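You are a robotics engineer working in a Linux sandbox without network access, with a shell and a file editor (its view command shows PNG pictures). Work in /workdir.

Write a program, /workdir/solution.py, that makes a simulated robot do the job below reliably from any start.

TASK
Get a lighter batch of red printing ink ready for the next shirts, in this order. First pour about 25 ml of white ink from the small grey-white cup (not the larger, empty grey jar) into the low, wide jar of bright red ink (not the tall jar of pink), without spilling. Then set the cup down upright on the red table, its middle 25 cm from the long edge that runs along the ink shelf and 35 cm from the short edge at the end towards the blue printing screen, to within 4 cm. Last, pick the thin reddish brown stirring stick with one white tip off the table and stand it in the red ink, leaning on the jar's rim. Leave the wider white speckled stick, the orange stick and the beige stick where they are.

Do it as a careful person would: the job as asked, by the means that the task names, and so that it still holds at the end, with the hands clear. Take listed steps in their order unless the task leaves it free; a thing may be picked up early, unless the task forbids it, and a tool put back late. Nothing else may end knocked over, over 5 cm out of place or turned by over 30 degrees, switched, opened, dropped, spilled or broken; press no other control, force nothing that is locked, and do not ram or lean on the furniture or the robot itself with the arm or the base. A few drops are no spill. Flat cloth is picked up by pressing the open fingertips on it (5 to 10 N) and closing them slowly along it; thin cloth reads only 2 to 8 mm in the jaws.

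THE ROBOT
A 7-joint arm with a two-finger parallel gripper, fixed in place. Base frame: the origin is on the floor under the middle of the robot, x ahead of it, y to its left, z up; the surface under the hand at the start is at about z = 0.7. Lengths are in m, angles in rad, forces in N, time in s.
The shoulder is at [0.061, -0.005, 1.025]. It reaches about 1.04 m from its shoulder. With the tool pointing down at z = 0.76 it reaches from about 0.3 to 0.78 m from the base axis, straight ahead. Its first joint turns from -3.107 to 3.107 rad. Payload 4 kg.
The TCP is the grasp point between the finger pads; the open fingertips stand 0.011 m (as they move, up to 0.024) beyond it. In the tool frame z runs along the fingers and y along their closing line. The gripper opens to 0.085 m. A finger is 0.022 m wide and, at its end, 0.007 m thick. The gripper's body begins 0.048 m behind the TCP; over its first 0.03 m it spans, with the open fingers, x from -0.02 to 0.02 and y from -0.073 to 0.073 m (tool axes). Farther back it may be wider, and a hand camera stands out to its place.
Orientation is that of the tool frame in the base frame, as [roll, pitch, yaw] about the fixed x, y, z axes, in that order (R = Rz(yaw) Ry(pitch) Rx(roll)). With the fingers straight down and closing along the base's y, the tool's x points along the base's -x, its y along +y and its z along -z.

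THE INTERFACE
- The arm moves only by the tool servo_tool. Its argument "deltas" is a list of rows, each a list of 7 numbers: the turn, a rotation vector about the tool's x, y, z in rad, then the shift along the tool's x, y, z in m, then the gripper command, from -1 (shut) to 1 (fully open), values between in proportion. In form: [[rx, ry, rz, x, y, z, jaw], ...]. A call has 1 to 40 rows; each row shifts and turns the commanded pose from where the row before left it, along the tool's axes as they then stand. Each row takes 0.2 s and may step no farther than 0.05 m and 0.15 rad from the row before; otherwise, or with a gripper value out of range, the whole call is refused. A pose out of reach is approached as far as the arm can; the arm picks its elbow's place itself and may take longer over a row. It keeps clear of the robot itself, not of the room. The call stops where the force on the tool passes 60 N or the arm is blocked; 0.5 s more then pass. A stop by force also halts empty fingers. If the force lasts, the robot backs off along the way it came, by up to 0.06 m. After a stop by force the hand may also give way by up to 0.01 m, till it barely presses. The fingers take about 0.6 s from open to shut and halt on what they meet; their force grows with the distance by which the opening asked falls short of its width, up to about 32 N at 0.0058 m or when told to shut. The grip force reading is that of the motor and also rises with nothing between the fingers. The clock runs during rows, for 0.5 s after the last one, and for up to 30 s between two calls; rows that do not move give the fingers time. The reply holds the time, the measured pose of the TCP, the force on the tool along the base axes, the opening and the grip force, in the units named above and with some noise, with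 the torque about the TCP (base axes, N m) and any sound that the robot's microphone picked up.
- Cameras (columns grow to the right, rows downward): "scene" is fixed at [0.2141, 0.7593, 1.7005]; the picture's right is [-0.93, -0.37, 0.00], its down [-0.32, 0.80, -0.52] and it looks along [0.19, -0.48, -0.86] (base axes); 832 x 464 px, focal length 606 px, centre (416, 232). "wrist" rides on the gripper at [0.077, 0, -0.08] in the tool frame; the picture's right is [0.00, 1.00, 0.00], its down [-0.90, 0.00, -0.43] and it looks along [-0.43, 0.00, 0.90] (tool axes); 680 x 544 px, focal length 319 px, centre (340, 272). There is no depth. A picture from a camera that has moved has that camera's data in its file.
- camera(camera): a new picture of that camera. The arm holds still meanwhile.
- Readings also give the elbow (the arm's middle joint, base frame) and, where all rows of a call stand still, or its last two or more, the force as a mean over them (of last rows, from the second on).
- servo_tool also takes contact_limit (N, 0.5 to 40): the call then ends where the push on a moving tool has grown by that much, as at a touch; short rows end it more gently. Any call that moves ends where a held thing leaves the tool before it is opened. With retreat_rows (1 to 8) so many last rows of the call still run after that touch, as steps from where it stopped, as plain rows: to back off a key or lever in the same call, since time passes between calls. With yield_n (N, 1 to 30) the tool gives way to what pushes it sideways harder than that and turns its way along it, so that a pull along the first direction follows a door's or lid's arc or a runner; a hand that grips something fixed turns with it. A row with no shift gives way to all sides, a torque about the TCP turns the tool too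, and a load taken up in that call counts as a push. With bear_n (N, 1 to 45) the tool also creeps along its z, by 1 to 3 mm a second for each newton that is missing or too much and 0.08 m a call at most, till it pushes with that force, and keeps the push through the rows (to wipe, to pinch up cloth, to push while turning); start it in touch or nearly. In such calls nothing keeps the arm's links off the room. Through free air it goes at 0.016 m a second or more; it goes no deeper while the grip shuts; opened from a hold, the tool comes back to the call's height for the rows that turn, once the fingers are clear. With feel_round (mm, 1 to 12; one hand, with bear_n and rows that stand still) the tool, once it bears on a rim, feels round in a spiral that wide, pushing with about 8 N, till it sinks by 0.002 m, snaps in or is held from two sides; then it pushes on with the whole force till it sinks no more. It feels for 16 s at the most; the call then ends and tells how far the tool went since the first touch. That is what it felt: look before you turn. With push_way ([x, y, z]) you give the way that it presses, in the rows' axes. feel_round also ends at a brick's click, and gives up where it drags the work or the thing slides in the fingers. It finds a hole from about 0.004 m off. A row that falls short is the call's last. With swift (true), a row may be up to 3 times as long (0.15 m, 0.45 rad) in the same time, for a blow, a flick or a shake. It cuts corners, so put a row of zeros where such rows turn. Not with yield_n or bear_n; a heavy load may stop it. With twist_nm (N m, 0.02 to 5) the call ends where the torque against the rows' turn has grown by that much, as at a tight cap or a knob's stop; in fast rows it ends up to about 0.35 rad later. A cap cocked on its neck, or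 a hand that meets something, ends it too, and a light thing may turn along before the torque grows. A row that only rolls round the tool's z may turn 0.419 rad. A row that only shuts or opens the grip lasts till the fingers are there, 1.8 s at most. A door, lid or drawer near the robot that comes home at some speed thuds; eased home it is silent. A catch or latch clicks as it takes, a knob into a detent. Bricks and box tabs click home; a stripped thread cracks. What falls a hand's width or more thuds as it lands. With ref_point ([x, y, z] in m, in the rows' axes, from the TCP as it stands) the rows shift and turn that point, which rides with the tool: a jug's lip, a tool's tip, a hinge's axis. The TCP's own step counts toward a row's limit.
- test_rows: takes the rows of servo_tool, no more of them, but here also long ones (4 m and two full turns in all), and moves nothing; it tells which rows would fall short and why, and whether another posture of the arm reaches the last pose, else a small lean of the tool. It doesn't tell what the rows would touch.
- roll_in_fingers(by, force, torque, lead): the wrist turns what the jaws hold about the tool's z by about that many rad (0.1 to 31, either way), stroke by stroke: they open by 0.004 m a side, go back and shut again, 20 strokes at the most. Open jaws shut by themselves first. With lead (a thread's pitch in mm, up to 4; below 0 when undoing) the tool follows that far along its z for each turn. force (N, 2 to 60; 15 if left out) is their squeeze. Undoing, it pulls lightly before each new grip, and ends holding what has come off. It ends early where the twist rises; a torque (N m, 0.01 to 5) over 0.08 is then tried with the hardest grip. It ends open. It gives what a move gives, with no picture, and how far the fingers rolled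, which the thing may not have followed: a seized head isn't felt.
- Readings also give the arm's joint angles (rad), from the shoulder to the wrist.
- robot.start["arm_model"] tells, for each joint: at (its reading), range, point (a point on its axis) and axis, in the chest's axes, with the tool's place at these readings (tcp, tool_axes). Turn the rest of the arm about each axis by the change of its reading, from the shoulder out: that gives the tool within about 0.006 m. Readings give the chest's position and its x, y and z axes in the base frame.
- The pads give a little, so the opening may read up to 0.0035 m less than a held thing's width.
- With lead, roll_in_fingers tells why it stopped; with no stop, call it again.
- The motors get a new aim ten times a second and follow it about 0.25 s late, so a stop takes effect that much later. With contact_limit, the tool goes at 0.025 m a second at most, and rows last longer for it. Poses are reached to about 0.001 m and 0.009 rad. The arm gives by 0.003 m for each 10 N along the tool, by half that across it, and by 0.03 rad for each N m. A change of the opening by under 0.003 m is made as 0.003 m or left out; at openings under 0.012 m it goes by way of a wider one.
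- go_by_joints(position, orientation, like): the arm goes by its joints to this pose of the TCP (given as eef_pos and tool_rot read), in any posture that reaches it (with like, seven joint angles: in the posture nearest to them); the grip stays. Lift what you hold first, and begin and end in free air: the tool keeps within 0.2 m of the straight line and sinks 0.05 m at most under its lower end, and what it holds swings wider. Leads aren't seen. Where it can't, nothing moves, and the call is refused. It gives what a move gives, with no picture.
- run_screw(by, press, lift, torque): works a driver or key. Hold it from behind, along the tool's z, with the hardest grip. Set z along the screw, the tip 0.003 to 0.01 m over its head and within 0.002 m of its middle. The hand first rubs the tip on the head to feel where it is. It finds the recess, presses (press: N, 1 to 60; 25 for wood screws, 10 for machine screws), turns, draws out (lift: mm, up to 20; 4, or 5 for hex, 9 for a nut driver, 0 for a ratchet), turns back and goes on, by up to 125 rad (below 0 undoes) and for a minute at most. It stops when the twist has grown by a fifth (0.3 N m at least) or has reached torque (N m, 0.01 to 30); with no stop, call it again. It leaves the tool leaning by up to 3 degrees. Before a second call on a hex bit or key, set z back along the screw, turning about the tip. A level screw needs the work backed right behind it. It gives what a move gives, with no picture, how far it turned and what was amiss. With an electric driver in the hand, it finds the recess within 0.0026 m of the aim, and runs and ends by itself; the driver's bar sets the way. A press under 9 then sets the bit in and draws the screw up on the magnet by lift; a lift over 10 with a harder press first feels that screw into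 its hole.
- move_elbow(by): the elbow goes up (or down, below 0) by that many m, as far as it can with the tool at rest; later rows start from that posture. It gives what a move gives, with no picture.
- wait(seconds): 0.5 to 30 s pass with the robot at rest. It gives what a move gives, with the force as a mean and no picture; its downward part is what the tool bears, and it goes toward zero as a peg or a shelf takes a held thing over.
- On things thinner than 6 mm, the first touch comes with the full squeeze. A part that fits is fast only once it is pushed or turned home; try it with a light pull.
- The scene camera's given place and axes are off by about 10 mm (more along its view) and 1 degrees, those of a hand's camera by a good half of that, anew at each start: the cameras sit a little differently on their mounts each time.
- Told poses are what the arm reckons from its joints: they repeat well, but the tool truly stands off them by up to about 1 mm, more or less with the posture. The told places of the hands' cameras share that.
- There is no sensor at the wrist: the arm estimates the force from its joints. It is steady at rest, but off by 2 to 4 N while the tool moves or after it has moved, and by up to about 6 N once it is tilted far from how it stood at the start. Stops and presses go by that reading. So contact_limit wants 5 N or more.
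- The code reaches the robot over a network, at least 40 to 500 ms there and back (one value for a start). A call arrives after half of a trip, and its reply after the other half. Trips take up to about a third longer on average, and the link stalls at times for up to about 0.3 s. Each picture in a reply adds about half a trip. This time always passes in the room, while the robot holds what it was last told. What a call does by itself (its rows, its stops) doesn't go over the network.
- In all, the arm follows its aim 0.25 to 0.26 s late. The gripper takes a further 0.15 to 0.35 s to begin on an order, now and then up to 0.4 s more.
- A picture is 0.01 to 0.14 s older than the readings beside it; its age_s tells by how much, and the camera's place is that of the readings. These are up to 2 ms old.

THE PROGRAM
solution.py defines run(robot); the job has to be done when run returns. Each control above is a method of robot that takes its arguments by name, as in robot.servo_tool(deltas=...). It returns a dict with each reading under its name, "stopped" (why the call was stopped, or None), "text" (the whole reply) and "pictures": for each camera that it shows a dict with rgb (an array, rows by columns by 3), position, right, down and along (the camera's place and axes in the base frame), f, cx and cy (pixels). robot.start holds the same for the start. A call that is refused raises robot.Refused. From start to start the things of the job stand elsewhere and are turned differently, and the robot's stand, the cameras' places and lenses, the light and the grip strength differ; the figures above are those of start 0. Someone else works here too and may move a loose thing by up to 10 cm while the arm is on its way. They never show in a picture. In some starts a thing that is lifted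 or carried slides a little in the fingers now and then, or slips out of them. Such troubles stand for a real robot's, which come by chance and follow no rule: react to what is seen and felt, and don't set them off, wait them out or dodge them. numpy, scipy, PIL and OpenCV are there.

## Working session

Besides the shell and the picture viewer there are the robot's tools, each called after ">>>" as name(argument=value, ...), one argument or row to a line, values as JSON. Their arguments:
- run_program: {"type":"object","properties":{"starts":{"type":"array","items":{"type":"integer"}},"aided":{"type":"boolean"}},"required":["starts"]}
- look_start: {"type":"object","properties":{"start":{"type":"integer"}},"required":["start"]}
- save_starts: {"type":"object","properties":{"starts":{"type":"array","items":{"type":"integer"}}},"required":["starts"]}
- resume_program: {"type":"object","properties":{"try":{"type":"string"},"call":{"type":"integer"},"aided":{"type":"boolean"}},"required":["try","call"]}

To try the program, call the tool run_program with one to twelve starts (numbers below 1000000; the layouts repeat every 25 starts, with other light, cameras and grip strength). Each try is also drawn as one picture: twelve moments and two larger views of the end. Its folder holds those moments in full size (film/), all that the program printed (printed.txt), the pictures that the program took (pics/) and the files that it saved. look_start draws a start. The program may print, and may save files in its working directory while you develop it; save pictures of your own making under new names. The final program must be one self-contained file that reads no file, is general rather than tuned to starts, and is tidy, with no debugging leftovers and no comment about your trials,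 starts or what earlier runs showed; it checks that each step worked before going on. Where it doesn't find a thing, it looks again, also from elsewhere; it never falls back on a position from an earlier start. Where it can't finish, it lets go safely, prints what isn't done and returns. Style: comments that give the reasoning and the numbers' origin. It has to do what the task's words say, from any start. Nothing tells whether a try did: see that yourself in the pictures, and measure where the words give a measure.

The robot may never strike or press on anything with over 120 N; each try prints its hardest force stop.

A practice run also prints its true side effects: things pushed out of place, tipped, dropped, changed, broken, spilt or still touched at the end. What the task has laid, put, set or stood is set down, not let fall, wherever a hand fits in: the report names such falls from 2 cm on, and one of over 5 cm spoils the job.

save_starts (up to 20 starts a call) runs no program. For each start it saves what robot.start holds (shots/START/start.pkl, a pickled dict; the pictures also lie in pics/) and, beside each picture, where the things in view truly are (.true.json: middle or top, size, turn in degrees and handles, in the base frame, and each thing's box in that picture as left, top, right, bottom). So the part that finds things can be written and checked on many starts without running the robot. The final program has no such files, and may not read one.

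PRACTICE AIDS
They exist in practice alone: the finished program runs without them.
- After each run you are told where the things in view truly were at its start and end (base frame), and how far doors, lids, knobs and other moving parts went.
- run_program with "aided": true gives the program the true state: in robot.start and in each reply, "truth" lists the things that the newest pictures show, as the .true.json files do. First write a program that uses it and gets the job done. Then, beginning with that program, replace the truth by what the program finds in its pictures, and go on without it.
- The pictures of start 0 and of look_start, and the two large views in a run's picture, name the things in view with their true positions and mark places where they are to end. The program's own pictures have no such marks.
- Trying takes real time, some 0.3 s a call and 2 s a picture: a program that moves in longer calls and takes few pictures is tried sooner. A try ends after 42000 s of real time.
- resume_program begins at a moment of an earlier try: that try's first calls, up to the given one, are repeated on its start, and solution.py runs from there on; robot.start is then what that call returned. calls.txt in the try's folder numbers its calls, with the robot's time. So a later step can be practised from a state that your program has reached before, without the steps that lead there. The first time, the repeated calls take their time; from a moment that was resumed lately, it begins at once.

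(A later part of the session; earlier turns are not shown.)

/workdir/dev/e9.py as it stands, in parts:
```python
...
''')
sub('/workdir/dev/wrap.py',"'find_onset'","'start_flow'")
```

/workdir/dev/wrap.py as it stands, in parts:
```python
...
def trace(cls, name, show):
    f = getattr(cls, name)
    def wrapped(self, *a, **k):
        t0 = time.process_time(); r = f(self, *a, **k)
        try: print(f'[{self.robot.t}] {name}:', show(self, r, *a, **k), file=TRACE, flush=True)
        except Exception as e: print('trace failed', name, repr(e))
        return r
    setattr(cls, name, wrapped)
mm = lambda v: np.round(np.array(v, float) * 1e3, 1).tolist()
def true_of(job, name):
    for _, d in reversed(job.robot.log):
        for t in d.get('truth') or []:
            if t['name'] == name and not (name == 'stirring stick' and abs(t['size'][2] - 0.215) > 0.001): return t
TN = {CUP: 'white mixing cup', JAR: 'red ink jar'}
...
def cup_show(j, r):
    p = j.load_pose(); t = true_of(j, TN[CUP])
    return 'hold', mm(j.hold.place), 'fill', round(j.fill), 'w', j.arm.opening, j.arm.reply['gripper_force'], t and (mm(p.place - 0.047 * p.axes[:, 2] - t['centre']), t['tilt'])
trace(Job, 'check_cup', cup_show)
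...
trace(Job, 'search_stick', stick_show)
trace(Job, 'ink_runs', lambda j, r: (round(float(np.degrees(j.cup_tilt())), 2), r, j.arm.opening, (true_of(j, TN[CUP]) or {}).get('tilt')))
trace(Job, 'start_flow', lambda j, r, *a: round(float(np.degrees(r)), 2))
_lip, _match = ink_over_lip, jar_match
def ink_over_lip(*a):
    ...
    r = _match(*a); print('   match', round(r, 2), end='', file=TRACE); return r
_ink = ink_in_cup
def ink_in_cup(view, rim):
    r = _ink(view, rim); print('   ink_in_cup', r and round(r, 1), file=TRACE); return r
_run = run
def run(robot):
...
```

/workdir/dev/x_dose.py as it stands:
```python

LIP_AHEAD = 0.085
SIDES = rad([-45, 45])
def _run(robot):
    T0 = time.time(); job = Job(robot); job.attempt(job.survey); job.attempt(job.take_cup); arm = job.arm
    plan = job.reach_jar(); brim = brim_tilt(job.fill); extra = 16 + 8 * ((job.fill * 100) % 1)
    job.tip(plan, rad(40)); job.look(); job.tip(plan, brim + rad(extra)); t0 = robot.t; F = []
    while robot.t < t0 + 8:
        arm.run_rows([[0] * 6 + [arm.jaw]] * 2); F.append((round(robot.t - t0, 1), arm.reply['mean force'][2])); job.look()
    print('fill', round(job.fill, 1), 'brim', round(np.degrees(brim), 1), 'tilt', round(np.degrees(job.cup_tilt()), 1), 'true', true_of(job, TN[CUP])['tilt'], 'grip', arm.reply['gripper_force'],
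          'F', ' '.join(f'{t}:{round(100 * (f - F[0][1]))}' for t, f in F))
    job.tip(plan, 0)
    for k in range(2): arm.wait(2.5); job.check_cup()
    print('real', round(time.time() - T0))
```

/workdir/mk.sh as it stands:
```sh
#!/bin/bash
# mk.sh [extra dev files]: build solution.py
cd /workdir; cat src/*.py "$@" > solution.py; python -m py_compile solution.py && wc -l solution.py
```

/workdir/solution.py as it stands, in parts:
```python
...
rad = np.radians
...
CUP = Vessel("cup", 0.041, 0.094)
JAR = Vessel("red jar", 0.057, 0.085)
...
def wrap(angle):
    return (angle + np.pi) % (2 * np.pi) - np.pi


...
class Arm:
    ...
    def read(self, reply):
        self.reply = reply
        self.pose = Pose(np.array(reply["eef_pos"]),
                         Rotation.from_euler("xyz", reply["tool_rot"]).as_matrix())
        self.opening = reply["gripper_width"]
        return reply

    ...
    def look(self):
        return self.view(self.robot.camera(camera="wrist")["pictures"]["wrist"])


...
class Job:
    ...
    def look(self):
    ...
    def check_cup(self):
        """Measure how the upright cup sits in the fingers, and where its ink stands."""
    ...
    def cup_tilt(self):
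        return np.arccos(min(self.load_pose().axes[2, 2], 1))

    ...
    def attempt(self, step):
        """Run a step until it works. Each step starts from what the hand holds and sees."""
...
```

```bash
cd /workdir; cat src/e_*.py
```

```text
# ---------------------------------------------------------------- the job

CLEAR_Z = TABLE_Z + 0.29       # 7 cm over the tallest things on the table
# Leaning by 40 degrees, the palm stays behind the cup, and the hand ends as far the other
# way when the cup is tipped. The pads sit just under the rim.
GRASP_LEAN = rad(40)
GRASP_DEPTH = 0.021
CARRY_HEIGHT = 0.11            # clears the red jar by 2.5 cm
SIDES = rad([0, -20, 20, -40, 40])
LIP_AHEAD = 0.01               # of the jar's middle; thick ink falls straight down or creeps back
LOOK_TILT = rad(55)            # bares the upper wall; 160 ml would just reach the lip
LIP_GAP = 0.018                # between the tipped cup and the jar's rim
# Foot near the far wall, shaft on the near rim: 0.12 m of the stick lie inside the jar, which
# is more than half, so it rests. The grip has to be outside of the jar.
STICK_FOOT = 0.038
STICK_SLOPE = np.arctan2(JAR.height - JAR_FLOOR, STICK_FOOT + JAR_BORE)
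STICK_GRIP = 0.16

# What the hand may hold, as balls (x, y, z, radius) in its own frame. The cup's frame sits in
# the middle of its rim, the stick's under the end of its white tip.
STICK = "stick"
BALLS = {CUP: np.array([(*(0.034 * heading(a) - depth * UP), 0.008)
                        for a in rad(np.arange(0, 360, 30.0)) for depth in (0.007, 0.047, 0.087)]),
         STICK: np.array([(-s, 0, 0.002, 0.007) for s in np.linspace(0.005, 0.21, 15)])}


class Job:
    def __init__(self, robot):
        self.robot = robot
        self.arm = Arm(robot)
        self.views = []            # pictures with an empty hand
        self.rims = {}             # vessel: the middle of its rim, as last seen standing
        self.stick = None          # its frame, as last seen lying
        self.load = None           # CUP, STICK or None
        self.hold = None           # the tool's pose in the load's frame
        self.taken_from = None     # the load's frame when the fingers closed on it
        self.fills = []            # ml of white ink, each time it was measured before any tipping
        self.fill = None           # their median, from the first tipping on
        self.steeper = 0.0         # added to the pouring tilt after too little ran out

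    # ------------------------------------------------------------ looking

    def look(self):
        view = self.arm.look()
        if self.load is CUP:
            rim, axes = self.load_pose()
            view.hide(rim + 1.08 * CUP.radius * heading(rad(np.arange(0, 360, 15.0))) @ axes.T)
        elif self.load is None:
            self.views.append(view)
        return view

    def look_from(self, poses):
        """A picture from the first of these high poses that the arm can get to."""
        self.arm.rise(CLEAR_Z)
        for pose in poses:
            if self.load and self.arm.reaches(self.route(pose)):
                self.travel(pose)
                return self.look()
            if not self.load and self.arm.jump(pose):
                return self.look()
        raise Retry("the arm cannot get to a place to look from")

    def look_towards(self, azimuth, lean=GRASP_LEAN):
        """A wide picture from half way out; a held cup stays upright. Far to the side the arm
        meets its own stand, so there the hand turns instead."""
        return self.look_from([Pose(at_height(0.49 * heading(share * azimuth), TABLE_Z + 0.49),
                                    tool_axes(azimuth, lean)) for share in (1, 0.8, 0.6, 0.4)])

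    def fan(self):
        """Three pictures that cover the table between them."""
        return [self.look_towards(self.towards_table + aside) for aside in rad([-35, 0, 35])]

    def look_at(self, target, swing=0.0, beyond=0.0, height=0.4):
        """A close picture with an empty hand, turned by `swing` from straight outward. The
        camera stands `beyond` the target, or as near to that as the arm reaches with ease."""
        outward, way = heading(bearing(target)), bearing(target) + swing
        camera = at_height(target, TABLE_Z + height) + beyond * heading(way)
        options = []
        for back in np.arange(-0.09, 0.16, 0.015):
            axes = tool_axes(way - swing * max(back, 0) / 0.3, CAMERA_LEAN + np.arctan2(back, 0.3))
            pose = Pose(camera - back * outward - axes @ CAMERA, axes)
            options.append((self.arm.stretch([pose]) + 0.1 * abs(back), back, pose))
        return self.look_from([pose for *_, pose in sorted(options)])

    def search(self, vessel, views):
        """Take the vessel's place from pictures of the whole table."""
        found = rim_candidates(views, vessel, self.table.middle, self.table.half, self.table.axes)
        if found and found[0][0] > 0.3:
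            self.rims[vessel] = found[0][1]
            return True
        return False

    def search_again(self, vessel):
        if not self.search(vessel, self.fan()):
            raise Retry(f"the {vessel.name} does not stand anywhere in view")

    def see(self, vessel, view):
        """Take the vessel's place from this picture; how far it is from the last, None if unseen."""
        rim = find_rim(view, vessel, self.rims[vessel])
        if rim is None:
            return None
        moved = level_distance(rim.middle, self.rims[vessel])
        self.rims[vessel] = rim.middle
        return moved

    def confirm(self, vessel, within):
        """Look from where the hand is whether the vessel still stands where the plan has it."""
        moved = self.see(vessel, self.look())
        if moved is None or moved > within:
            raise Retry(f"the {vessel.name} is not where it was")

    def confirm_jar(self):
        """The same with a full hand, which has to search by itself if the jar is out of sight."""
        moved = self.see(JAR, self.look())
        if moved is None:
            self.search_again(JAR)
        if moved is None or moved > 0.01:
            raise Retry("the red jar is not where it was")

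    def locate(self, vessel):
        """A fresh fix on the vessel from above, with an empty hand; returns the picture."""
        for swing in rad([0, 40, -40]):
            view = self.look_at(self.rims[vessel], swing)
            if self.see(vessel, view) is not None:
                return view
            self.search_again(vessel)
        raise Retry(f"the {vessel.name}'s rim cannot be made out")

    def survey(self):
        start = self.robot.start["pictures"]
        self.views = self.views or [self.arm.view(start["wrist"])]
        try:
            self.towards_table = Table([View(start["scene"], np.zeros(6)), *self.views]).direction
        except Retry:
            self.towards_table = bearing(self.arm.pose.place)
        self.fan()
        self.table = Table(self.views)
        self.towards_table = bearing(self.table.middle)
        for vessel in (CUP, JAR):
            if not self.search(vessel, self.views):
                self.search_again(vessel)
        self.calibrate()
        self.find_spot()
        for swing in rad([-45, 45]):
            self.look_at(self.spot, swing, beyond=0.08)
        self.room = Room(self.table, self.views, [(rim, v.radius) for v, rim in self.rims.items()])

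    def calibrate(self):
        """Solve for the hand camera's mounting error from views all round both vessels."""
        for vessel in (JAR, CUP):
            for swing in rad([0, -60, 60]):
                self.see(vessel, self.look_at(self.rims[vessel], swing, beyond=0.07))
        sightings = {vessel: list(filter(None, (find_rim(view, vessel, rim, 0.03) for view in self.views)))
                     for vessel, rim in self.rims.items()}
        # Sightings from before a vessel was moved do not fit in; the worst go one by one.
        while min(map(len, sightings.values())) >= 4:
            mount, circles, misses = solve_mount(sightings)
            vessel = max(misses, key=lambda v: max(misses[v]))
            if max(misses[vessel]) < 0.0008:
                self.arm.mount[:] = mount
                self.rims = circles
                return
            del sightings[vessel][np.argmax(misses[vessel])]
        del self.views[1:]
        raise Retry("the views of the cup and the jar do not agree")

    def find_spot(self):
        """Where the cup is to stand. The shelf lies along the edge away from the robot."""
        table = self.table = Table(self.views)
        end = table.screen_end(self.views)
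        for side in (1, -1, 0.7, -0.7):
            if not end:
                corner = table.point(side * (table.half[0] + 0.25), table.half[1])
                end = table.screen_end([self.look_towards(bearing(corner), rad(65))])
        if not end:
            raise Retry("the blue printing screen is not in view")
        for axis, side, aim in ((0, end, (end, 0)), (1, 1, (-0.3 * end, 1))):
            if not table.settle_edge(self.views, axis, side):
                self.look_at(table.point(*table.half * aim), beyond=-0.2, height=0.5)
                if not table.settle_edge(self.views, axis, side):
                    raise Retry("the table's edges cannot be made out")
        self.spot = table.point(end * (table.half[0] + TABLE_HANDLE - FROM_SCREEN_EDGE),
                                table.half[1] - FROM_SHELF_EDGE)

    # ------------------------------------------------------------ planning

    def load_pose(self):
        axes = self.arm.pose.axes @ self.hold.axes.T
        return Pose(self.arm.pose.place - axes @ self.hold.place, axes)

    def carrying(self, place, axes):
        """The tool's pose that puts the load's frame here."""
        return Pose(place + axes @ self.hold.place, axes @ self.hold.axes)

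    def clearance(self, poses, target=None):
        """The least gap between the hand or its load and the things around, along these poses.
        The load may come as near to `target` as it likes, and so may an empty hand."""
        parts = [(HAND, None if self.load else target)]
        if self.load:
            own = BALLS[self.load]
            parts.append((np.column_stack([(own[:, :3] - self.hold.place) @ self.hold.axes, own[:, 3]]), target))
        path, gaps = poses[:1] + between(poses, 0.02, 0.15), []
        for balls, allowed in parts:
            points = np.array([pose.place + balls[:, :3] @ pose.axes.T for pose in path])
            gaps += [(self.room.gap(points) - balls[:, 3]).min()]
            gaps += [(vessel_gap(points, vessel, rim) - balls[:, 3]).min()
                     for vessel, rim in self.rims.items() if vessel not in (allowed, self.load)]
        return min(gaps)

    def route(self, goal):
        """Up, across at the lowest height that is clear, and down: what is carried low falls little."""
        for level in TABLE_Z + np.array([0, 0.19, 0.23, 0.27, 0.31, 0.36]):
            across = self.arm.sweep(raised(self.arm.pose, level), raised(goal, level))
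            if self.clearance(across) > 0.015:
                break
        return across + [goal]

    def choose(self, options, what, target=None):
        """Of (cost, poses, label) options, the one with room to spare that the arm can follow.
        More than 3 cm of room gains nothing; costs are in the same measure."""
        ranked = []
        for cost, poses, label in options:
            stretch = self.arm.stretch(poses)
            room = self.clearance(poses, target) if stretch < 0.07 else -1
            if room > 0:
                ranked.append((cost + stretch / 2 - min(room, 0.03), len(ranked), poses, label))
        for *_, poses, label in sorted(ranked)[:40]:
            if self.arm.reaches(self.route(poses[0]) + poses[1:]):
                return poses, label
        raise Retry(f"there is no room or no reach to {what}")

    @staticmethod
    def ways(place):
        """Bearings for the hand at this place, each with a small cost for being turned aside."""
        return [(0.006 * swing ** 2, bearing(place) + swing) for swing in rad(np.arange(-140, 141, 10.0))]

    def travel(self, goal):
        self.arm.move(self.route(goal))

    # ------------------------------------------------------------ holding and letting go

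    def close_on(self, load, frame, opening):
        self.arm.grip(opening)
        self.load, self.hold, self.taken_from = load, relative(self.arm.pose, frame), frame

    def holds(self):
        """Whether the jaws are kept open by the load; the pads give by up to 3.5 mm."""
        width = 2 * CUP.radius if self.load is CUP else STICK_WIDTH
        return self.load is not None and abs(self.arm.opening - width + 0.0015) < 0.0035

    def let_go(self):
        """Open, draw the fingers back along themselves, and go up."""
        if self.load is CUP:
            self.rims[CUP] = at_height(self.load_pose().place, TABLE_Z + CUP.height)
        self.load = None
        self.arm.grip(min(self.arm.opening + 0.02, FULL_OPENING))
        if self.arm.pose.place[2] < CLEAR_Z - 0.05:
            back = shifted(self.arm.pose, -0.05 * self.arm.pose.axes[:, 2])
            self.arm.run_rows(self.arm.rows([back], 0.008, 0.1))
            self.arm.rise(CLEAR_Z)
        self.arm.grip(FULL_OPENING)

    def put_back(self):
        """Set the load down where it was taken, or else where the hand is."""
        rest = shifted(self.carrying(*self.taken_from), -0.005 * UP)
        try:
            self.travel(shifted(rest, 0.035 * UP))
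            self.arm.feel([rest], 6, 0.003)
        except Retry:
            down = Pose(at_height(self.arm.pose.place, rest.place[2]), self.arm.pose.axes)
            self.arm.run_rows(self.arm.rows([down], 0.005, 0.1), contact_limit=6)
        self.let_go()

    def recover(self):
        """Get to where any step can start afresh: with the load held high, or the hand clear."""
        self.arm.wait(1)
        if self.holds():
            self.arm.rise(self.carrying(*self.taken_from).place[2] + CARRY_HEIGHT)
        else:
            self.let_go()

    # ------------------------------------------------------------ the cup

    @staticmethod
    def grasp_poses(rim, way):
        """Above, behind and at the grasp, and lifted. The way in is level, so that the cup's
        round wall meets the pads gently if it is off the middle."""
        grasp = Pose(rim - GRASP_DEPTH * UP, tool_axes(way, GRASP_LEAN))
        behind = shifted(grasp, -0.035 * heading(way))
        return [shifted(behind, CARRY_HEIGHT * UP), behind, grasp, shifted(grasp, CARRY_HEIGHT * UP)]

    def take_cup(self):
        self.locate(CUP)
        options = [(cost, self.grasp_poses(self.rims[CUP], way), way) for cost, way in self.ways(self.rims[CUP])]
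        (above, behind, *_), way = self.choose(options, "take the cup", CUP)
        self.travel(above)
        self.confirm(CUP, 0.006)
        if self.arm.feel([behind]):
            raise Retry("the hand met something beside the cup")
        self.confirm(CUP, 0.006)
        _, behind, grasp, lifted = self.grasp_poses(self.rims[CUP], way)
        if self.arm.feel([behind, grasp]):
            raise Retry("the fingers met the cup")
        self.close_on(CUP, Pose(self.rims[CUP], turn(way * UP)), 0)
        self.check_cup()
        self.arm.move([lifted], step=0.01)
        self.check_cup()

    def check_cup(self):
        """Measure how the upright cup sits in the fingers; returns its ml of ink, None if unclear."""
        if not self.holds():
            raise Retry("the cup is not in the fingers")
        cup, ml = seat_of_cup(self.arm.look(), self.load_pose(), ink_level)
        if cup is None:
            self.put_back()
            raise Retry("the cup does not sit in the fingers as it should")
        self.hold = relative(self.arm.pose, cup)
        if ml:
            self.fills.append(ml)
        return ml

    def pour_poses(self, way, side, tilts):
        """The cup tipped about its lip, which stays over the jar, as low as its wall or foot allows."""
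        towards = heading(way + side)
        poses = []
        for tilt in tilts:
            tip = tipped(way + side, tilt)
            rise = max(0, min(CUP.height * np.cos(tilt), (JAR.radius + LIP_AHEAD) / np.tan(tilt + 1e-6)))
            lip = self.rims[JAR] + (rise + LIP_GAP) * UP + LIP_AHEAD * towards
            poses.append(self.carrying(lip - CUP.radius * tip @ towards, tip @ turn(way * UP)))
        return poses

    def before_jar(self, way):
        """From here the camera sees the whole jar over the upright cup."""
        place = at_height(self.rims[JAR] - 0.14 * heading(way), TABLE_Z + CUP.height + CARRY_HEIGHT)
        return self.carrying(place, turn(way * UP))

    def reach_jar(self):
        """Bring the cup in front of the jar. Returns the hand's bearing, and how far aside from
        it the cup is to tip: that keeps the wrist nearer to the robot if the jar stands far out."""
        options = [(cost + 0.01 * abs(side),
                    [self.before_jar(way)] + self.pour_poses(way, side, rad(np.arange(0, 91, 15.0))),
                    (way, side))
                   for cost, way in self.ways(self.rims[JAR]) for side in SIDES]
        poses, plan = self.choose(options, "pour", JAR)
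        self.travel(poses[0])
        self.check_cup()
        # A slide takes up to 5 mm of the grip at once, and the pads need about 6 mm.
        if -self.hold.place[2] < 0.014:
            self.put_back()
            raise Retry("the cup has slid too far down in the fingers to be tipped")
        self.confirm_jar()
        return plan

    def cup_tilt(self):
        return np.arccos(min(self.load_pose().axes[2, 2], 1))

    def tip(self, plan, tilt):
        start = self.cup_tilt()
        tilts = np.linspace(start, tilt, int(abs(tilt - start) / 0.12) + 2)[1:]
        self.arm.move(self.pour_poses(*plan, tilts), step=0.03, angle=0.14)

    def watch_tipped_cup(self):
        """Check on the jar, and on how the cup sits: its weight may swing it back between the
        pads. Returns the kind of ink (None if unclear), and the picture."""
        view, reckoned = self.look(), self.load_pose()
        if not self.holds():
            raise Retry("the cup is not in the fingers")
        if jar_match(view, self.rims[JAR]) < 0.55:
            raise Retry("the red jar is not where it was")
        cup, ink = seat_of_cup(view, reckoned, lambda *seen: ink_mark(*seen, self.fill))
        if ink:
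            # The marks on the wall are good to half a degree, so less than one is no swing.
            swung = cup.axes[:, 2] @ reckoned.axes[:, 2] < np.cos(rad(1))
            self.hold = relative(self.arm.pose, Pose(cup.place, cup.axes if swung else reckoned.axes))
        return ink, view

    def drain(self, plan, tilt):
        """Hold the cup at this tilt until it has given what it will. A paste sets when it rests,
        so the cup goes nearly there in one sweep, and is trimmed while the ink is on the move."""
        self.tip(plan, tilt - rad(1.5))
        began, running = self.arm.reply["t"], False
        while self.arm.reply["t"] < began + DRAIN_TIME - 4:
            _, view = self.watch_tipped_cup()
            running = running or ink_over_lip(view, self.load_pose(), self.rims[JAR]) > 0.0015
            if self.cup_tilt() < tilt - rad(0.5):
                # Counted from a planned pose, the arm's own errors do not add up.
                before, after = self.pour_poses(*plan, (self.cup_tilt(), tilt))
                self.arm.move([after], step=0.03, angle=0.14, start=before)
            else:
                self.arm.wait(0.5)
        self.arm.wait(max(began + DRAIN_TIME - self.arm.reply["t"], 0.5))
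        return running

    def pour(self):
        """The tilt alone decides how much stays in the cup, so a second go does not double the dose."""
        if self.load is not CUP:
            self.take_cup()
        plan = self.reach_jar()
        if not self.fills:
            raise Retry("the white ink's level cannot be made out")
        self.fill = self.fill or np.median(self.fills)
        keep = self.fill - DOSE_ML
        try:
            self.tip(plan, rad(30))
            self.confirm(JAR, 0.008)
            self.tip(plan, LOOK_TILT)
            ink, _ = self.watch_tipped_cup()
            if not ink:
                raise Retry("the ink in the tipped cup cannot be made out")
            ran = self.drain(plan, ink.tilt + ink.per_ml * (110 - keep) + self.steeper)
        finally:
            self.tip(plan, 0)
        # Runny ink lies level again at once and can be measured; a paste clings to the wall.
        self.arm.wait(2)
        left = self.check_cup() if ink is RUNNY else None
        short = left - keep if left else 0 if ran else DOSE_ML / 2
        if short > 5:
            self.steeper += ink.per_ml * short
            raise Retry("too little ink has run out")

    def cup_down_poses(self, spot, way):
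        standing = self.carrying(at_height(spot, TABLE_Z + CUP.height), turn(way * UP))
        return [shifted(standing, CARRY_HEIGHT * UP), standing, shifted(standing, -0.05 * standing.axes[:, 2])]

    def cup_stands_on_spot(self):
        self.locate(CUP)
        return level_distance(self.rims[CUP], self.spot) < 0.025

    def set_cup_down(self):
        if self.load is not CUP:
            if self.cup_stands_on_spot():
                return
            self.take_cup()
        # The spot is given to within 4 cm; a third of that may be spent on keeping clear.
        spots = [self.spot, *(self.spot + 0.013 * heading(rad(np.arange(0, 360, 60.0))))]
        options = [(cost + level_distance(spot, self.spot) / 2, self.cup_down_poses(spot, way), (spot, way))
                   for spot in spots for cost, way in self.ways(spot)]
        (above, standing, _), plan = self.choose(options, "set the cup down")
        self.travel(above)
        self.check_cup()
        self.arm.move([shifted(self.cup_down_poses(*plan)[1], 0.02 * UP)], step=0.015)
        self.check_cup()
        standing = self.cup_down_poses(*plan)[1]
        if not self.arm.feel([shifted(standing, 0.01 * UP), shifted(standing, -0.012 * UP)], 6, 0.003):
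            raise Retry("the table did not take the cup")
        self.let_go()
        if not self.cup_stands_on_spot():
            raise Retry("the cup does not stand on its spot")

    # ------------------------------------------------------------ the stick

    def search_stick(self, views):
        for view in reversed(views):
            stick = find_stick(view, self.table.middle, self.table.half, self.table.axes)
            if stick:
                return stick
        return None

    def locate_stick(self):
        near = self.stick or self.search_stick(self.views) or self.search_stick(self.fan())
        if near:
            self.stick = self.search_stick([self.look_at(near.place - 0.06 * near.axes[:, 0])])
        if not near or not self.stick:
            self.stick = self.search_stick(self.fan())
            raise Retry("the stick does not lie where it was looked for")

    def take_stick(self):
        self.locate_stick()
        stick = self.stick
        ready = Pose(stick.place - STICK_GRIP * stick.axes[:, 0] + 0.04 * UP,
                     tool_axes(bearing(stick.axes[:, 0]), 0))
        above = shifted(ready, CARRY_HEIGHT * UP)
        self.choose([(0, [above, ready], None)], "take the stick")
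        self.arm.grip(0.03)
        self.travel(above)
        self.arm.move([ready], step=0.015)
        if not stick_lies_at(self.arm.look(), stick):
            raise Retry("the stick is not where it was")
        # The stick is only 4 mm thick, so the fingers close along the table's felt height.
        if not self.arm.feel([shifted(ready, -0.03 * UP)], 7, 0.003):
            raise Retry("the fingers did not reach the table")
        self.close_on(STICK, stick, 0)
        if self.holds():
            self.arm.move([above], step=0.01)
        if not self.holds():
            raise Retry("the stick is not in the fingers")

    def stick_poses(self, way, roll):
        """Level over the jar, where the camera sees it; tipped over it; the tip just over its
        floor; the tip near the far wall and the shaft 2 mm over the rim; the hand drawn back."""
        rim = self.rims[JAR]

        def pose(forward, up, slope, roll):
            axes = tipped(way, slope) @ turn(way * UP) @ turn([roll, 0, 0])
            return self.carrying(rim + forward * heading(way) + up * UP, axes)

        floor, steep = JAR_FLOOR - JAR.height, STICK_SLOPE + rad(10)
        rest = pose(STICK_FOOT, floor + 0.002, STICK_SLOPE, roll)
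        return [pose(0.11, 0.07, 0, roll), pose(0.02, 0.04, steep, roll), pose(0.02, floor + 0.008, steep, roll),
                rest, shifted(rest, -0.05 * rest.axes[:, 2])]

    def stand_stick(self):
        if self.load is not STICK:
            self.take_stick()
        options = [(0.2 * cost + 0.02 * abs(roll), self.stick_poses(way, roll), (way, roll))
                   for cost, way in self.ways(self.rims[JAR]) for roll in rad([0, -20, 20, -35, 35])]
        poses, (way, roll) = self.choose(options, "stand the stick in the jar", JAR)
        self.travel(poses[0])
        self.confirm_jar()
        _, over, inside, rest, _ = self.stick_poses(way, roll)
        self.arm.move([over])
        # A stick that has sagged between the pads pivots back when its tip meets the jar's floor.
        self.arm.feel([inside, rest])
        self.let_go()
        if not stick_leans_in(self.locate(JAR), self.rims[JAR], way):
            raise Retry("the stick is not seen leaning in the jar")

    # ------------------------------------------------------------ all of it

    def attempt(self, step):
        """Run a step until it works. Each step starts from what the hand holds and sees."""
        for _ in range(8):
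            try:
                return step()
            except Retry as trouble:
                reason = str(trouble)
                print(f"Setback: {reason}.")
                self.recover()
        raise GiveUp(reason)


def run(robot):
    job = Job(robot)
    steps = [(job.survey, "finding the things"), (job.pour, "pouring the white ink"),
             (job.set_cup_down, "setting the cup down"), (job.stand_stick, "standing the stick in the ink")]
    try:
        while steps:
            job.attempt(steps[0][0])
            del steps[0]
    except (GiveUp, Retry, robot.Refused) as trouble:
        print(f"Stopped: {trouble}. Not done: {', '.join(name for _, name in steps)}.")
        if job.load:
            job.put_back()
```

```bash
cd /workdir; python - <<'E'
s=open('dev/wrap.py').read()
s=s.replace("""    return 'hold', mm(j.hold.place), 'fill', round(j.fill), 'w',""","""    return 'hold', mm(j.hold.place), 'ml', r and round(r, 1), 'w',""")
a=s.index("trace(Job, 'ink_runs'"); b=s.index("_lip, _match")
s=s[:a]+"""def kind(ink): return 'paste' if ink is PASTE else 'runny' if ink is RUNNY else None
trace(Job, 'watch_tipped_cup', lambda j, r: (kind(r[0]), 'tilt', round(float(np.degrees(j.cup_tilt())), 2), 'true', (true_of(j, TN[CUP]) or {}).get('tilt'), mm(j.hold.place), j.arm.opening))
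trace(Job, 'drain', lambda j, r, plan, tilt: (r, 'aim', round(float(np.degrees(tilt)), 2), 'fill', round(j.fill, 1)))
"""+s[b:]
a=s.index("_ink = ink_in_cup"); b=s.index("_run = run")
s=s[:a]+s[b:]
open('dev/wrap.py','w').write(s)
open('dev/x_dose.py','w').write('''
LIP_AHEAD = 0.085
SIDES = rad([-45, 45])
def jar_match(*a): return 1
def ink_over_lip(*a): return 0.003
_confirm = Job.confirm
Job.confirm = lambda s, v, w: s.look() if (v is JAR and s.load is CUP) else _confirm(s, v, w)
_drain = Job.drain
def drain(job, plan, tilt):
    t0 = job.robot.t; r = _drain(job, plan, tilt); job.look()
    print('fill', round(job.fill, 1), np.round(job.fills, 1), 'aim', round(np.degrees(tilt), 1), 'tilt', round(np.degrees(job.cup_tilt()), 1), 'true', true_of(job, TN[CUP])['tilt'], 'dt', round(job.robot.t - t0, 1))
    return r
Job.drain = drain
def _run(robot):
    job = Job(robot); job.attempt(job.survey); job.attempt(job.pour)
    print('after', job.check_cup())
''')
E
./mk.sh dev/wrap.py dev/x_dose.py; python -m pyflakes solution.py 2>/dev/null | head
```

```text
1429 solution.py
```

>>> run_program(
  starts=[50,51,52,53,54,55,56,57,58,59],
  aided=true,
)

```text
start 50: the program ran to its end; ended at 135 s after 57 calls; force stops 0; side effects: spilled 27 ml or g; white cup is still touched; something was spilt; picture: runs/019_start50/film.png
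truly, at the start (base frame, m): white mixing cup middle [0.32, 0.492, 0.747], turned 142.0 degrees; red ink jar middle [0.452, 0.381, 0.743], turned 81.0 degrees; folding table top [0.474, 0.262, 0.7], turned -45.0 degrees; stirring stick middle [0.546, 0.037, 0.702], turned -45.0 degrees; red jar top [0.452, 0.381, 0.704], turned 81.0 degrees
truly, at the end (base frame, m): white mixing cup middle [0.489, 0.356, 0.85], turned 109.0 degrees; red ink jar middle [0.452, 0.381, 0.743], turned 81.0 degrees; folding table top [0.474, 0.262, 0.7], turned -45.0 degrees; stirring stick middle [0.546, 0.037, 0.702], turned -45.0 degrees; red jar top [0.452, 0.381, 0.704], turned 81.0 degrees; stirring stick middle [0.637, 0.507, 0.811], turned 179.0 degrees; pink jar middle [0.54, 0.549, 0.778], turned -45.0 degrees; green jar middle [0.636, 0.491, 0.78], turned -45.0 degrees; blue jar middle [0.737, 0.448, 0.778], turned -45.0 degrees; stirring stick middle [0.775, 0.342, 0.757], turned -86.0 degrees; empty grey jar middle [0.338, 0.642, 0.766], turned -45.0 degrees; paper sheet middle [0.186, 0.359, 0.7], its own corners [[0.096, 0.279, 0.7], [0.246, 0.255, 0.7], [0.275, 0.439, 0.7], [0.125, 0.462, 0.7]], 100% lying open; sponge middle [0.168, 0.359, 0.718]; yellow mixing cup middle [0.818, 0.346, 0.729], turned -45.0 degrees; oil pouch middle [0.809, 0.127, 0.802], turned -45.0 degrees
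fill 115.6 [115.6 115.8 115. ] aim 81.5 tilt 81.5 true 82 dt 12.4
after None
end at 133.6 calls 54 low elbow 1.0719

start 51: the program ran to its end; ended at 147 s after 79 calls; force stops 0; side effects: spilled 18 ml or g; white cup is still touched; something was spilt; picture: runs/019_start51/film.png
truly, at the start (base frame, m): white mixing cup middle [0.342, 0.516, 0.747], turned -41.0 degrees; red ink jar middle [0.418, 0.387, 0.743], turned -141.0 degrees; folding table top [0.403, 0.332, 0.7], turned -45.0 degrees; stirring stick middle [0.476, 0.108, 0.702], turned -45.0 degrees; red jar top [0.418, 0.387, 0.704], turned -141.0 degrees; sponge middle [0.097, 0.429, 0.718]; paper sheet middle [0.115, 0.429, 0.7], its own corners [[0.026, 0.349, 0.7], [0.176, 0.325, 0.7], [0.205, 0.509, 0.7], [0.055, 0.533, 0.7]], 100% lying open; stirring stick middle [0.566, 0.577, 0.811], turned 179.0 degrees; pink jar middle [0.47, 0.619, 0.778], turned -45.0 degrees; green jar middle [0.566, 0.561, 0.78], turned -45.0 degrees
truly, at the end (base frame, m): white mixing cup middle [0.453, 0.364, 0.851], turned -55.0 degrees; red ink jar middle [0.418, 0.387, 0.743], turned -141.0 degrees; stirring stick middle [0.476, 0.108, 0.702], turned -45.0 degrees; stirring stick middle [0.566, 0.577, 0.811], turned 179.0 degrees; green jar middle [0.566, 0.561, 0.78], turned -45.0 degrees; pink jar middle [0.47, 0.619, 0.778], turned -45.0 degrees; stirring stick middle [0.704, 0.413, 0.757], turned -86.0 degrees; blue jar middle [0.667, 0.518, 0.778], turned -45.0 degrees; yellow mixing cup middle [0.747, 0.416, 0.729], turned -45.0 degrees; oil pouch middle [0.739, 0.197, 0.802], turned -45.0 degrees; paper sheet middle [0.115, 0.429, 0.7], its own corners [[0.026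, 0.349, 0.7], [0.176, 0.325, 0.7], [0.205, 0.509, 0.7], [0.055, 0.533, 0.7]], 100% lying open; sponge middle [0.097, 0.429, 0.718]; empty grey jar middle [0.267, 0.713, 0.766], turned -45.0 degrees; orange jar middle [0.88, 0.326, 0.763], turned -45.0 degrees
fill 143.9 [143.9 144.1 143.5] aim 68.6 tilt 68.2 true 68 dt 11.5
Setback: too little ink has run out.
fill 143.9 [143.9 144.1 143.5 127.2 126.5] aim 76.4 tilt 76.1 true 78 dt 11.7
after None
end at 146.8 calls 77 low elbow 1.1551

start 52: the program ran to its end; ended at 107 s after 57 calls; force stops 0; side effects: spilled 22 ml or g; white cup is still touched; something was spilt; picture: runs/019_start52/film.png
truly, at the start (base frame, m): white mixing cup middle [0.414, 0.419, 0.747], turned 52.0 degrees; red ink jar middle [0.624, 0.405, 0.743], turned -70.0 degrees; folding table top [0.58, 0.297, 0.7], turned -45.0 degrees; stirring stick middle [0.652, 0.072, 0.702], turned -45.0 degrees; sponge middle [0.274, 0.394, 0.718]; paper sheet middle [0.292, 0.394, 0.7], its own corners [[0.202, 0.314, 0.7], [0.353, 0.29, 0.7], [0.382, 0.474, 0.7], [0.232, 0.498, 0.7]], 100% lying open; open mixing tub middle [0.187, 0.576, 0.748], turned -45.0 degrees
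truly, at the end (base frame, m): white mixing cup middle [0.653, 0.37, 0.851], turned 17.0 degrees; red ink jar middle [0.624, 0.405, 0.743], turned -70.0 degrees; folding table top [0.58, 0.297, 0.7], turned -45.0 degrees; stirring stick middle [0.652, 0.072, 0.702], turned -45.0 degrees; stirring stick middle [0.743, 0.542, 0.811], turned 179.0 degrees; green jar middle [0.742, 0.526, 0.78], turned -45.0 degrees; pink jar middle [0.646, 0.584, 0.778], turned -45.0 degrees; blue jar middle [0.844, 0.483, 0.778], turned -45.0 degrees; stirring stick middle [0.881, 0.377, 0.757], turned -86.0 degrees; yellow mixing cup middle [0.924, 0.381, 0.729], turned -45.0 degrees; oil pouch middle [0.915, 0.162, 0.802], turned -45.0 degrees; empty grey jar middle [0.444, 0.677, 0.766], turned -45.0 degrees; paper sheet middle [0.292, 0.394, 0.7], its own corners [[0.202, 0.314, 0.7], [0.353, 0.29, 0.7], [0.382, 0.474, 0.7], [0.232, 0.498, 0.7]], 100% lying open; sponge middle [0.274, 0.394, 0.718]; orange jar middle [1.057, 0.291, 0.763], turned -45.0 degrees
fill 153.0 [153.  153.5 152.8] aim 73.0 tilt 72.9 true 72 dt 11.0
after None
end at 107.2 calls 56 low elbow 1.203

start 53: the program ran to its end; ended at 441 s after 184 calls; force stops 0; side effects: none; picture: runs/019_start53/film.png
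truly, at the start (base frame, m): white mixing cup middle [0.348, -0.009, 0.747], turned -161.0 degrees; red ink jar middle [0.506, -0.102, 0.743], turned -138.0 degrees; folding table top [0.47, -0.15, 0.7], turned -90.0 degrees; stirring stick middle [0.362, -0.36, 0.702], turned -90.0 degrees; red jar top [0.506, -0.102, 0.704], turned -138.0 degrees; stirring stick middle [0.758, -0.093, 0.811], turned 134.0 degrees; pink jar middle [0.72, 0.006, 0.778], turned -90.0 degrees; green jar middle [0.747, -0.103, 0.78], turned -90.0 degrees; empty grey jar middle [0.643, 0.215, 0.766], turned -90.0 degrees; blue jar middle [0.788, -0.205, 0.778], turned -90.0 degrees; sponge middle [0.322, 0.135, 0.718]; paper sheet middle [0.335, 0.122, 0.7], its own corners [[0.215, 0.129, 0.7], [0.304, 0.006, 0.7], [0.455, 0.115, 0.7], [0.366, 0.238, 0.7]], 100% lying open; stirring stick middle [0.74, -0.306, 0.757], turned -131.0 degrees
truly, at the end (base frame, m): white mixing cup middle [0.348, -0.009, 0.747], turned -161.0 degrees; red ink jar middle [0.506, -0.102, 0.743], turned -138.0 degrees; folding table top [0.47, -0.15, 0.7], turned -90.0 degrees; stirring stick middle [0.362, -0.36, 0.702], turned -90.0 degrees; empty grey jar middle [0.643, 0.215, 0.766], turned -90.0 degrees; spray head middle [0.65, 0.46, 0.788], turned -90.0 degrees; pink jar middle [0.72, 0.006, 0.778], turned -90.0 degrees; spray bottle middle [0.65, 0.45, 0.757], turned -90.0 degrees; open mixing tub middle [0.39, 0.325, 0.748], turned -90.0 degrees; stirring stick middle [0.758, -0.093, 0.811], turned 134.0 degrees; green jar middle [0.747, -0.103, 0.78], turned -90.0 degrees; sponge middle [0.322, 0.135, 0.718]; paper sheet middle [0.335, 0.122, 0.7], its own corners [[0.215, 0.129, 0.7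], [0.304, 0.006, 0.7], [0.455, 0.115, 0.7], [0.366, 0.238, 0.7]], 100% lying open
truly, parts that move: sprayer trigger turns from 0 (shut) to 20 (open) degrees: -0 at the start, -0 to -0 on the way, -0 at the end
Setback: the views of the cup and the jar do not agree.
Setback: the views of the cup and the jar do not agree.
Setback: the views of the cup and the jar do not agree.
Setback: the views of the cup and the jar do not agree.
Setback: the views of the cup and the jar do not agree.
Setback: the views of the cup and the jar do not agree.
Setback: the views of the cup and the jar do not agree.
Setback: the views of the cup and the jar do not agree.
Traceback (most recent call last):
  File "solution.py", line 1410, in run
    try: _run(rec)
         ~~~~^^^^^
  File "solution.py", line 1428, in _run
    job = Job(robot); job.attempt(job.survey); job.attempt(job.pour)
                      ~~~~~~~~~~~^^^^^^^^^^^^
  File "solution.py", line 1321, in attempt
    raise GiveUp(reason)
<run_path>.GiveUp: the views of the cup and the jar do not agree
end at 440.7 calls 185 low elbow 1.2991

start 54: the program ran to its end; ended at 635 s after 248 calls; force stops 0; side effects: none; picture: runs/019_start54/film.png
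truly, at the start (base frame, m): white mixing cup middle [0.565, 0.543, 0.747], turned 36.0 degrees; red ink jar middle [0.68, 0.412, 0.743], turned 73.0 degrees; folding table top [0.615, 0.333, 0.7], turned -45.0 degrees; stirring stick middle [0.688, 0.108, 0.702], turned -45.0 degrees
truly, at the end (base frame, m): white mixing cup middle [0.565, 0.543, 0.747], turned 36.0 degrees; red ink jar middle [0.68, 0.412, 0.743], turned 73.0 degrees; folding table top [0.615, 0.333, 0.7], turned -45.0 degrees; stirring stick middle [0.688, 0.108, 0.702], turned -45.0 degrees
Setback: the blue printing screen is not in view.
Setback: the blue printing screen is not in view.
Setback: the blue printing screen is not in view.
Setback: the blue printing screen is not in view.
Setback: the blue printing screen is not in view.
Setback: the blue printing screen is not in view.
Setback: the blue printing screen is not in view.
Setback: the blue printing screen is not in view.
Traceback (most recent call last):
  File "solution.py", line 1410, in run
    try: _run(rec)
         ~~~~^^^^^
  File "solution.py", line 1428, in _run
    job = Job(robot); job.attempt(job.survey); job.attempt(job.pour)
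                      ~~~~~~~~~~~^^^^^^^^^^^^
  File "solution.py", line 1321, in attempt
    raise GiveUp(reason)
<run_path>.GiveUp: the blue printing screen is not in view
end at 634.6 calls 249 low elbow 1.292

start 55: the program ran to its end; ended at 111 s after 59 calls; force stops 0; side effects: spilled 27 ml or g; white cup is still touched; something was spilt; picture: runs/019_start55/film.png
truly, at the start (base frame, m): white mixing cup middle [0.268, 0.329, 0.747], turned -146.0 degrees; red ink jar middle [0.447, 0.422, 0.743], turned 35.0 degrees; folding table top [0.403, 0.333, 0.7], turned -45.0 degrees; stirring stick middle [0.475, 0.108, 0.702], turned -45.0 degrees; oil pouch middle [0.739, 0.198, 0.802], turned -45.0 degrees
truly, at the end (base frame, m): white mixing cup middle [0.485, 0.398, 0.849], turned -134.0 degrees; red ink jar middle [0.447, 0.422, 0.743], turned 35.0 degrees; folding table top [0.403, 0.333, 0.7], turned -45.0 degrees; stirring stick middle [0.475, 0.108, 0.702], turned -45.0 degrees; stirring stick middle [0.566, 0.577, 0.811], turned 179.0 degrees; green jar middle [0.565, 0.562, 0.78], turned -45.0 degrees; blue jar middle [0.667, 0.519, 0.778], turned -45.0 degrees; pink jar middle [0.469, 0.62, 0.778], turned -45.0 degrees; stirring stick middle [0.704, 0.413, 0.757], turned -86.0 degrees; yellow mixing cup middle [0.747, 0.417, 0.729], turned -45.0 degrees; oil pouch middle [0.739, 0.198, 0.802], turned -45.0 degrees; empty grey jar middle [0.267, 0.713, 0.766], turned -45.0 degrees; paper sheet middle [0.115, 0.429, 0.7], its own corners [[0.026, 0.349, 0.7], [0.176, 0.326, 0.7], [0.205, 0.509, 0.7], [0.055, 0.533, 0.7]], 100% lying open; orange jar middle [0.88, 0.326, 0.763], turned -45.0 degrees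; sponge middle [0.097, 0.429, 0.718]
fill 128.4 [128.4 128.  129.8] aim 78.6 tilt 78.6 true 79 dt 11.2
after None
end at 110.7 calls 58 low elbow 1.101

start 56: the program ran to its end; ended at 140 s after 85 calls; force stops 0; side effects: spilled 38 ml or g; white cup is still touched; something was spilt; picture: runs/019_start56/film.png
truly, at the start (base frame, m): white mixing cup middle [0.592, 0.132, 0.747], turned -8.0 degrees; red ink jar middle [0.498, -0.067, 0.743], turned 147.0 degrees; folding table top [0.47, -0.1, 0.7], turned -90.0 degrees; stirring stick middle [0.362, -0.31, 0.702], turned -90.0 degrees; red jar top [0.498, -0.067, 0.704], turned 147.0 degrees; stirring stick middle [0.758, -0.042, 0.811], turned 134.0 degrees; oil pouch middle [0.612, -0.433, 0.802], turned -90.0 degrees; green jar middle [0.747, -0.053, 0.78], turned -90.0 degrees; stirring stick middle [0.74, -0.256, 0.757], turned -131.0 degrees; blue jar middle [0.788, -0.155, 0.778], turned -90.0 degrees; pink jar middle [0.72, 0.056, 0.778], turned -90.0 degrees
truly, at the end (base frame, m): white mixing cup middle [0.489, -0.111, 0.849], turned -99.0 degrees; red ink jar middle [0.498, -0.067, 0.743], turned 147.0 degrees; stirring stick middle [0.362, -0.31, 0.702], turned -90.0 degrees; green jar middle [0.747, -0.053, 0.78], turned -90.0 degrees; stirring stick middle [0.758, -0.042, 0.811], turned 134.0 degrees; pink jar middle [0.72, 0.056, 0.778], turned -90.0 degrees; stirring stick middle [0.74, -0.256, 0.757], turned -131.0 degrees; blue jar middle [0.788, -0.155, 0.778], turned -90.0 degrees; oil pouch middle [0.612, -0.433, 0.802], turned -90.0 degrees; paper sheet middle [0.335, 0.172, 0.7], its own corners [[0.215, 0.179, 0.7], [0.304, 0.056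, 0.7], [0.455, 0.165, 0.7], [0.366, 0.288, 0.7]], 100% lying open; yellow mixing cup middle [0.773, -0.284, 0.729], turned -90.0 degrees; sponge middle [0.322, 0.185, 0.718]; empty grey jar middle [0.643, 0.265, 0.766], turned -90.0 degrees
fill 119.9 [119.9 120.2 119.1] aim 72.4 tilt 72.5 true 73 dt 11.0
Setback: too little ink has run out.
fill 119.9 [119.9 120.2 119.1 102.7 102.4] aim 81.8 tilt 81.7 true 83 dt 11.4
after None
end at 139.8 calls 83 low elbow 1.1638

start 57: the program ran to its end; ended at 109 s after 57 calls; force stops 0; side effects: spilled 29 ml or g; white cup is still touched; something was spilt; picture: runs/019_start57/film.png
truly, at the start (base frame, m): white mixing cup middle [0.345, 0.389, 0.747], turned 46.0 degrees; red ink jar middle [0.524, 0.346, 0.743], turned 64.0 degrees; folding table top [0.474, 0.262, 0.7], turned -45.0 degrees; stirring stick middle [0.546, 0.037, 0.702], turned -45.0 degrees; red jar top [0.524, 0.346, 0.704], turned 64.0 degrees; sponge middle [0.168, 0.359, 0.718]; paper sheet middle [0.186, 0.359, 0.7], its own corners [[0.096, 0.279, 0.7], [0.246, 0.255, 0.7], [0.275, 0.439, 0.7], [0.125, 0.462, 0.7]], 100% lying open
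truly, at the end (base frame, m): white mixing cup middle [0.556, 0.316, 0.85], turned 48.0 degrees; red ink jar middle [0.524, 0.346, 0.743], turned 64.0 degrees; folding table top [0.474, 0.262, 0.7], turned -45.0 degrees; stirring stick middle [0.546, 0.037, 0.702], turned -45.0 degrees; red jar top [0.524, 0.346, 0.704], turned 64.0 degrees; stirring stick middle [0.637, 0.507, 0.811], turned 179.0 degrees; green jar middle [0.636, 0.491, 0.78], turned -45.0 degrees; blue jar middle [0.737, 0.448, 0.778], turned -45.0 degrees; stirring stick middle [0.775, 0.342, 0.757], turned -86.0 degrees; pink jar middle [0.54, 0.549, 0.778], turned -45.0 degrees; yellow mixing cup middle [0.818, 0.346, 0.729], turned -45.0 degrees; oil pouch middle [0.809, 0.127, 0.802], turned -45.0 degrees; paper sheet middle [0.186, 0.359, 0.7], its own corners [[0.096, 0.279, 0.7], [0.246, 0.255, 0.7], [0.275, 0.439, 0.7], [0.125, 0.462, 0.7]], 100% lying open; orange jar middle [0.951, 0.256, 0.763], turned -45.0 degrees; sponge middle [0.168, 0.359, 0.718]
fill 139.0 [138.7 139.  139.5] aim 76.2 tilt 76.2 true 77 dt 11.5
after None
end at 108.8 calls 56 low elbow 1.147

start 58: the program ran to its end; ended at 160 s after 83 calls; force stops 0; side effects: spilled 29 ml or g; white cup is still touched; something was spilt; picture: runs/019_start58/film.png
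truly, at the start (base frame, m): white mixing cup middle [0.365, 0.2, 0.747], turned -40.0 degrees; red ink jar middle [0.498, 0.359, 0.743], turned 22.0 degrees; folding table top [0.474, 0.262, 0.7], turned -45.0 degrees; stirring stick middle [0.546, 0.037, 0.702], turned -45.0 degrees; sponge middle [0.168, 0.359, 0.718]; open mixing tub middle [0.081, 0.541, 0.748], turned -45.0 degrees; paper sheet middle [0.186, 0.359, 0.7], its own corners [[0.096, 0.279, 0.7], [0.246, 0.255, 0.7], [0.275, 0.439, 0.7], [0.125, 0.462, 0.7]], 100% lying open; empty grey jar middle [0.338, 0.642, 0.766], turned -45.0 degrees; flat stick middle [-0.003, 0.517, 0.702], turned 46.0 degrees
truly, at the end (base frame, m): white mixing cup middle [0.532, 0.33, 0.85], turned -9.0 degrees; red ink jar middle [0.498, 0.359, 0.743], turned 22.0 degrees; folding table top [0.474, 0.262, 0.7], turned -45.0 degrees; stirring stick middle [0.546, 0.037, 0.702], turned -45.0 degrees; stirring stick middle [0.637, 0.507, 0.811], turned 179.0 degrees; green jar middle [0.636, 0.491, 0.78], turned -45.0 degrees; pink jar middle [0.54, 0.549, 0.778], turned -45.0 degrees; blue jar middle [0.737, 0.448, 0.778], turned -45.0 degrees; stirring stick middle [0.775, 0.342, 0.757], turned -86.0 degrees; yellow mixing cup middle [0.818, 0.346, 0.729], turned -45.0 degrees; oil pouch middle [0.809, 0.127, 0.802], turned -45.0 degrees; empty grey jar middle [0.338, 0.642, 0.766], turned -45.0 degrees; paper sheet middle [0.186, 0.359, 0.7], its own corners [[0.096, 0.279, 0.7], [0.246, 0.255, 0.7], [0.275, 0.439, 0.7], [0.125, 0.462, 0.7]], 100% lying open; sponge middle [0.168, 0.359, 0.718]; orange jar middle [0.951, 0.256, 0.763], turned -45.0 degrees
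Setback: the cup does not sit in the fingers as it should.
fill 113.4 [112.6 113.4 113.5 115.8] aim 82.0 tilt 82.1 true 82 dt 11.6
after None
end at 159.9 calls 81 low elbow 1.064

start 59: the program ran to its end; ended at 118 s after 57 calls; force stops 0; side effects: spilled 25 ml or g; white cup is still touched; something was spilt; picture: runs/019_start59/film.png
truly, at the start (base frame, m): white mixing cup middle [0.346, 0.564, 0.747], turned -133.0 degrees; red ink jar middle [0.423, 0.457, 0.743], turned -147.0 degrees; folding table top [0.368, 0.368, 0.7], turned -45.0 degrees; stirring stick middle [0.44, 0.143, 0.702], turned -45.0 degrees
truly, at the end (base frame, m): white mixing cup middle [0.461, 0.438, 0.852], turned -115.0 degrees; red ink jar middle [0.423, 0.457, 0.743], turned -147.0 degrees; folding table top [0.368, 0.368, 0.7], turned -45.0 degrees; stirring stick middle [0.44, 0.143, 0.702], turned -45.0 degrees; stirring stick middle [0.531, 0.612, 0.811], turned 179.0 degrees; green jar middle [0.53, 0.597, 0.78], turned -45.0 degrees; blue jar middle [0.631, 0.554, 0.778], turned -45.0 degrees; stirring stick middle [0.669, 0.448, 0.757], turned -86.0 degrees; pink jar middle [0.434, 0.655, 0.778], turned -45.0 degrees; yellow mixing cup middle [0.712, 0.452, 0.729], turned -45.0 degrees; oil pouch middle [0.703, 0.233, 0.802], turned -45.0 degrees; empty grey jar middle [0.232, 0.748, 0.766], turned -45.0 degrees; orange jar middle [0.845, 0.362, 0.763], turned -45.0 degrees; paper sheet middle [0.08, 0.465, 0.7], its own corners [[-0.01, 0.385, 0.7], [0.14, 0.361, 0.7], [0.169, 0.545, 0.7], [0.019, 0.568, 0.7]], 100% lying open; sponge middle [0.061, 0.465, 0.718]
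fill 112.4 [112.3 112.4 113. ] aim 82.2 tilt 82.2 true 82 dt 11.8
after None
end at 117.6 calls 56 low elbow 1.1238
```

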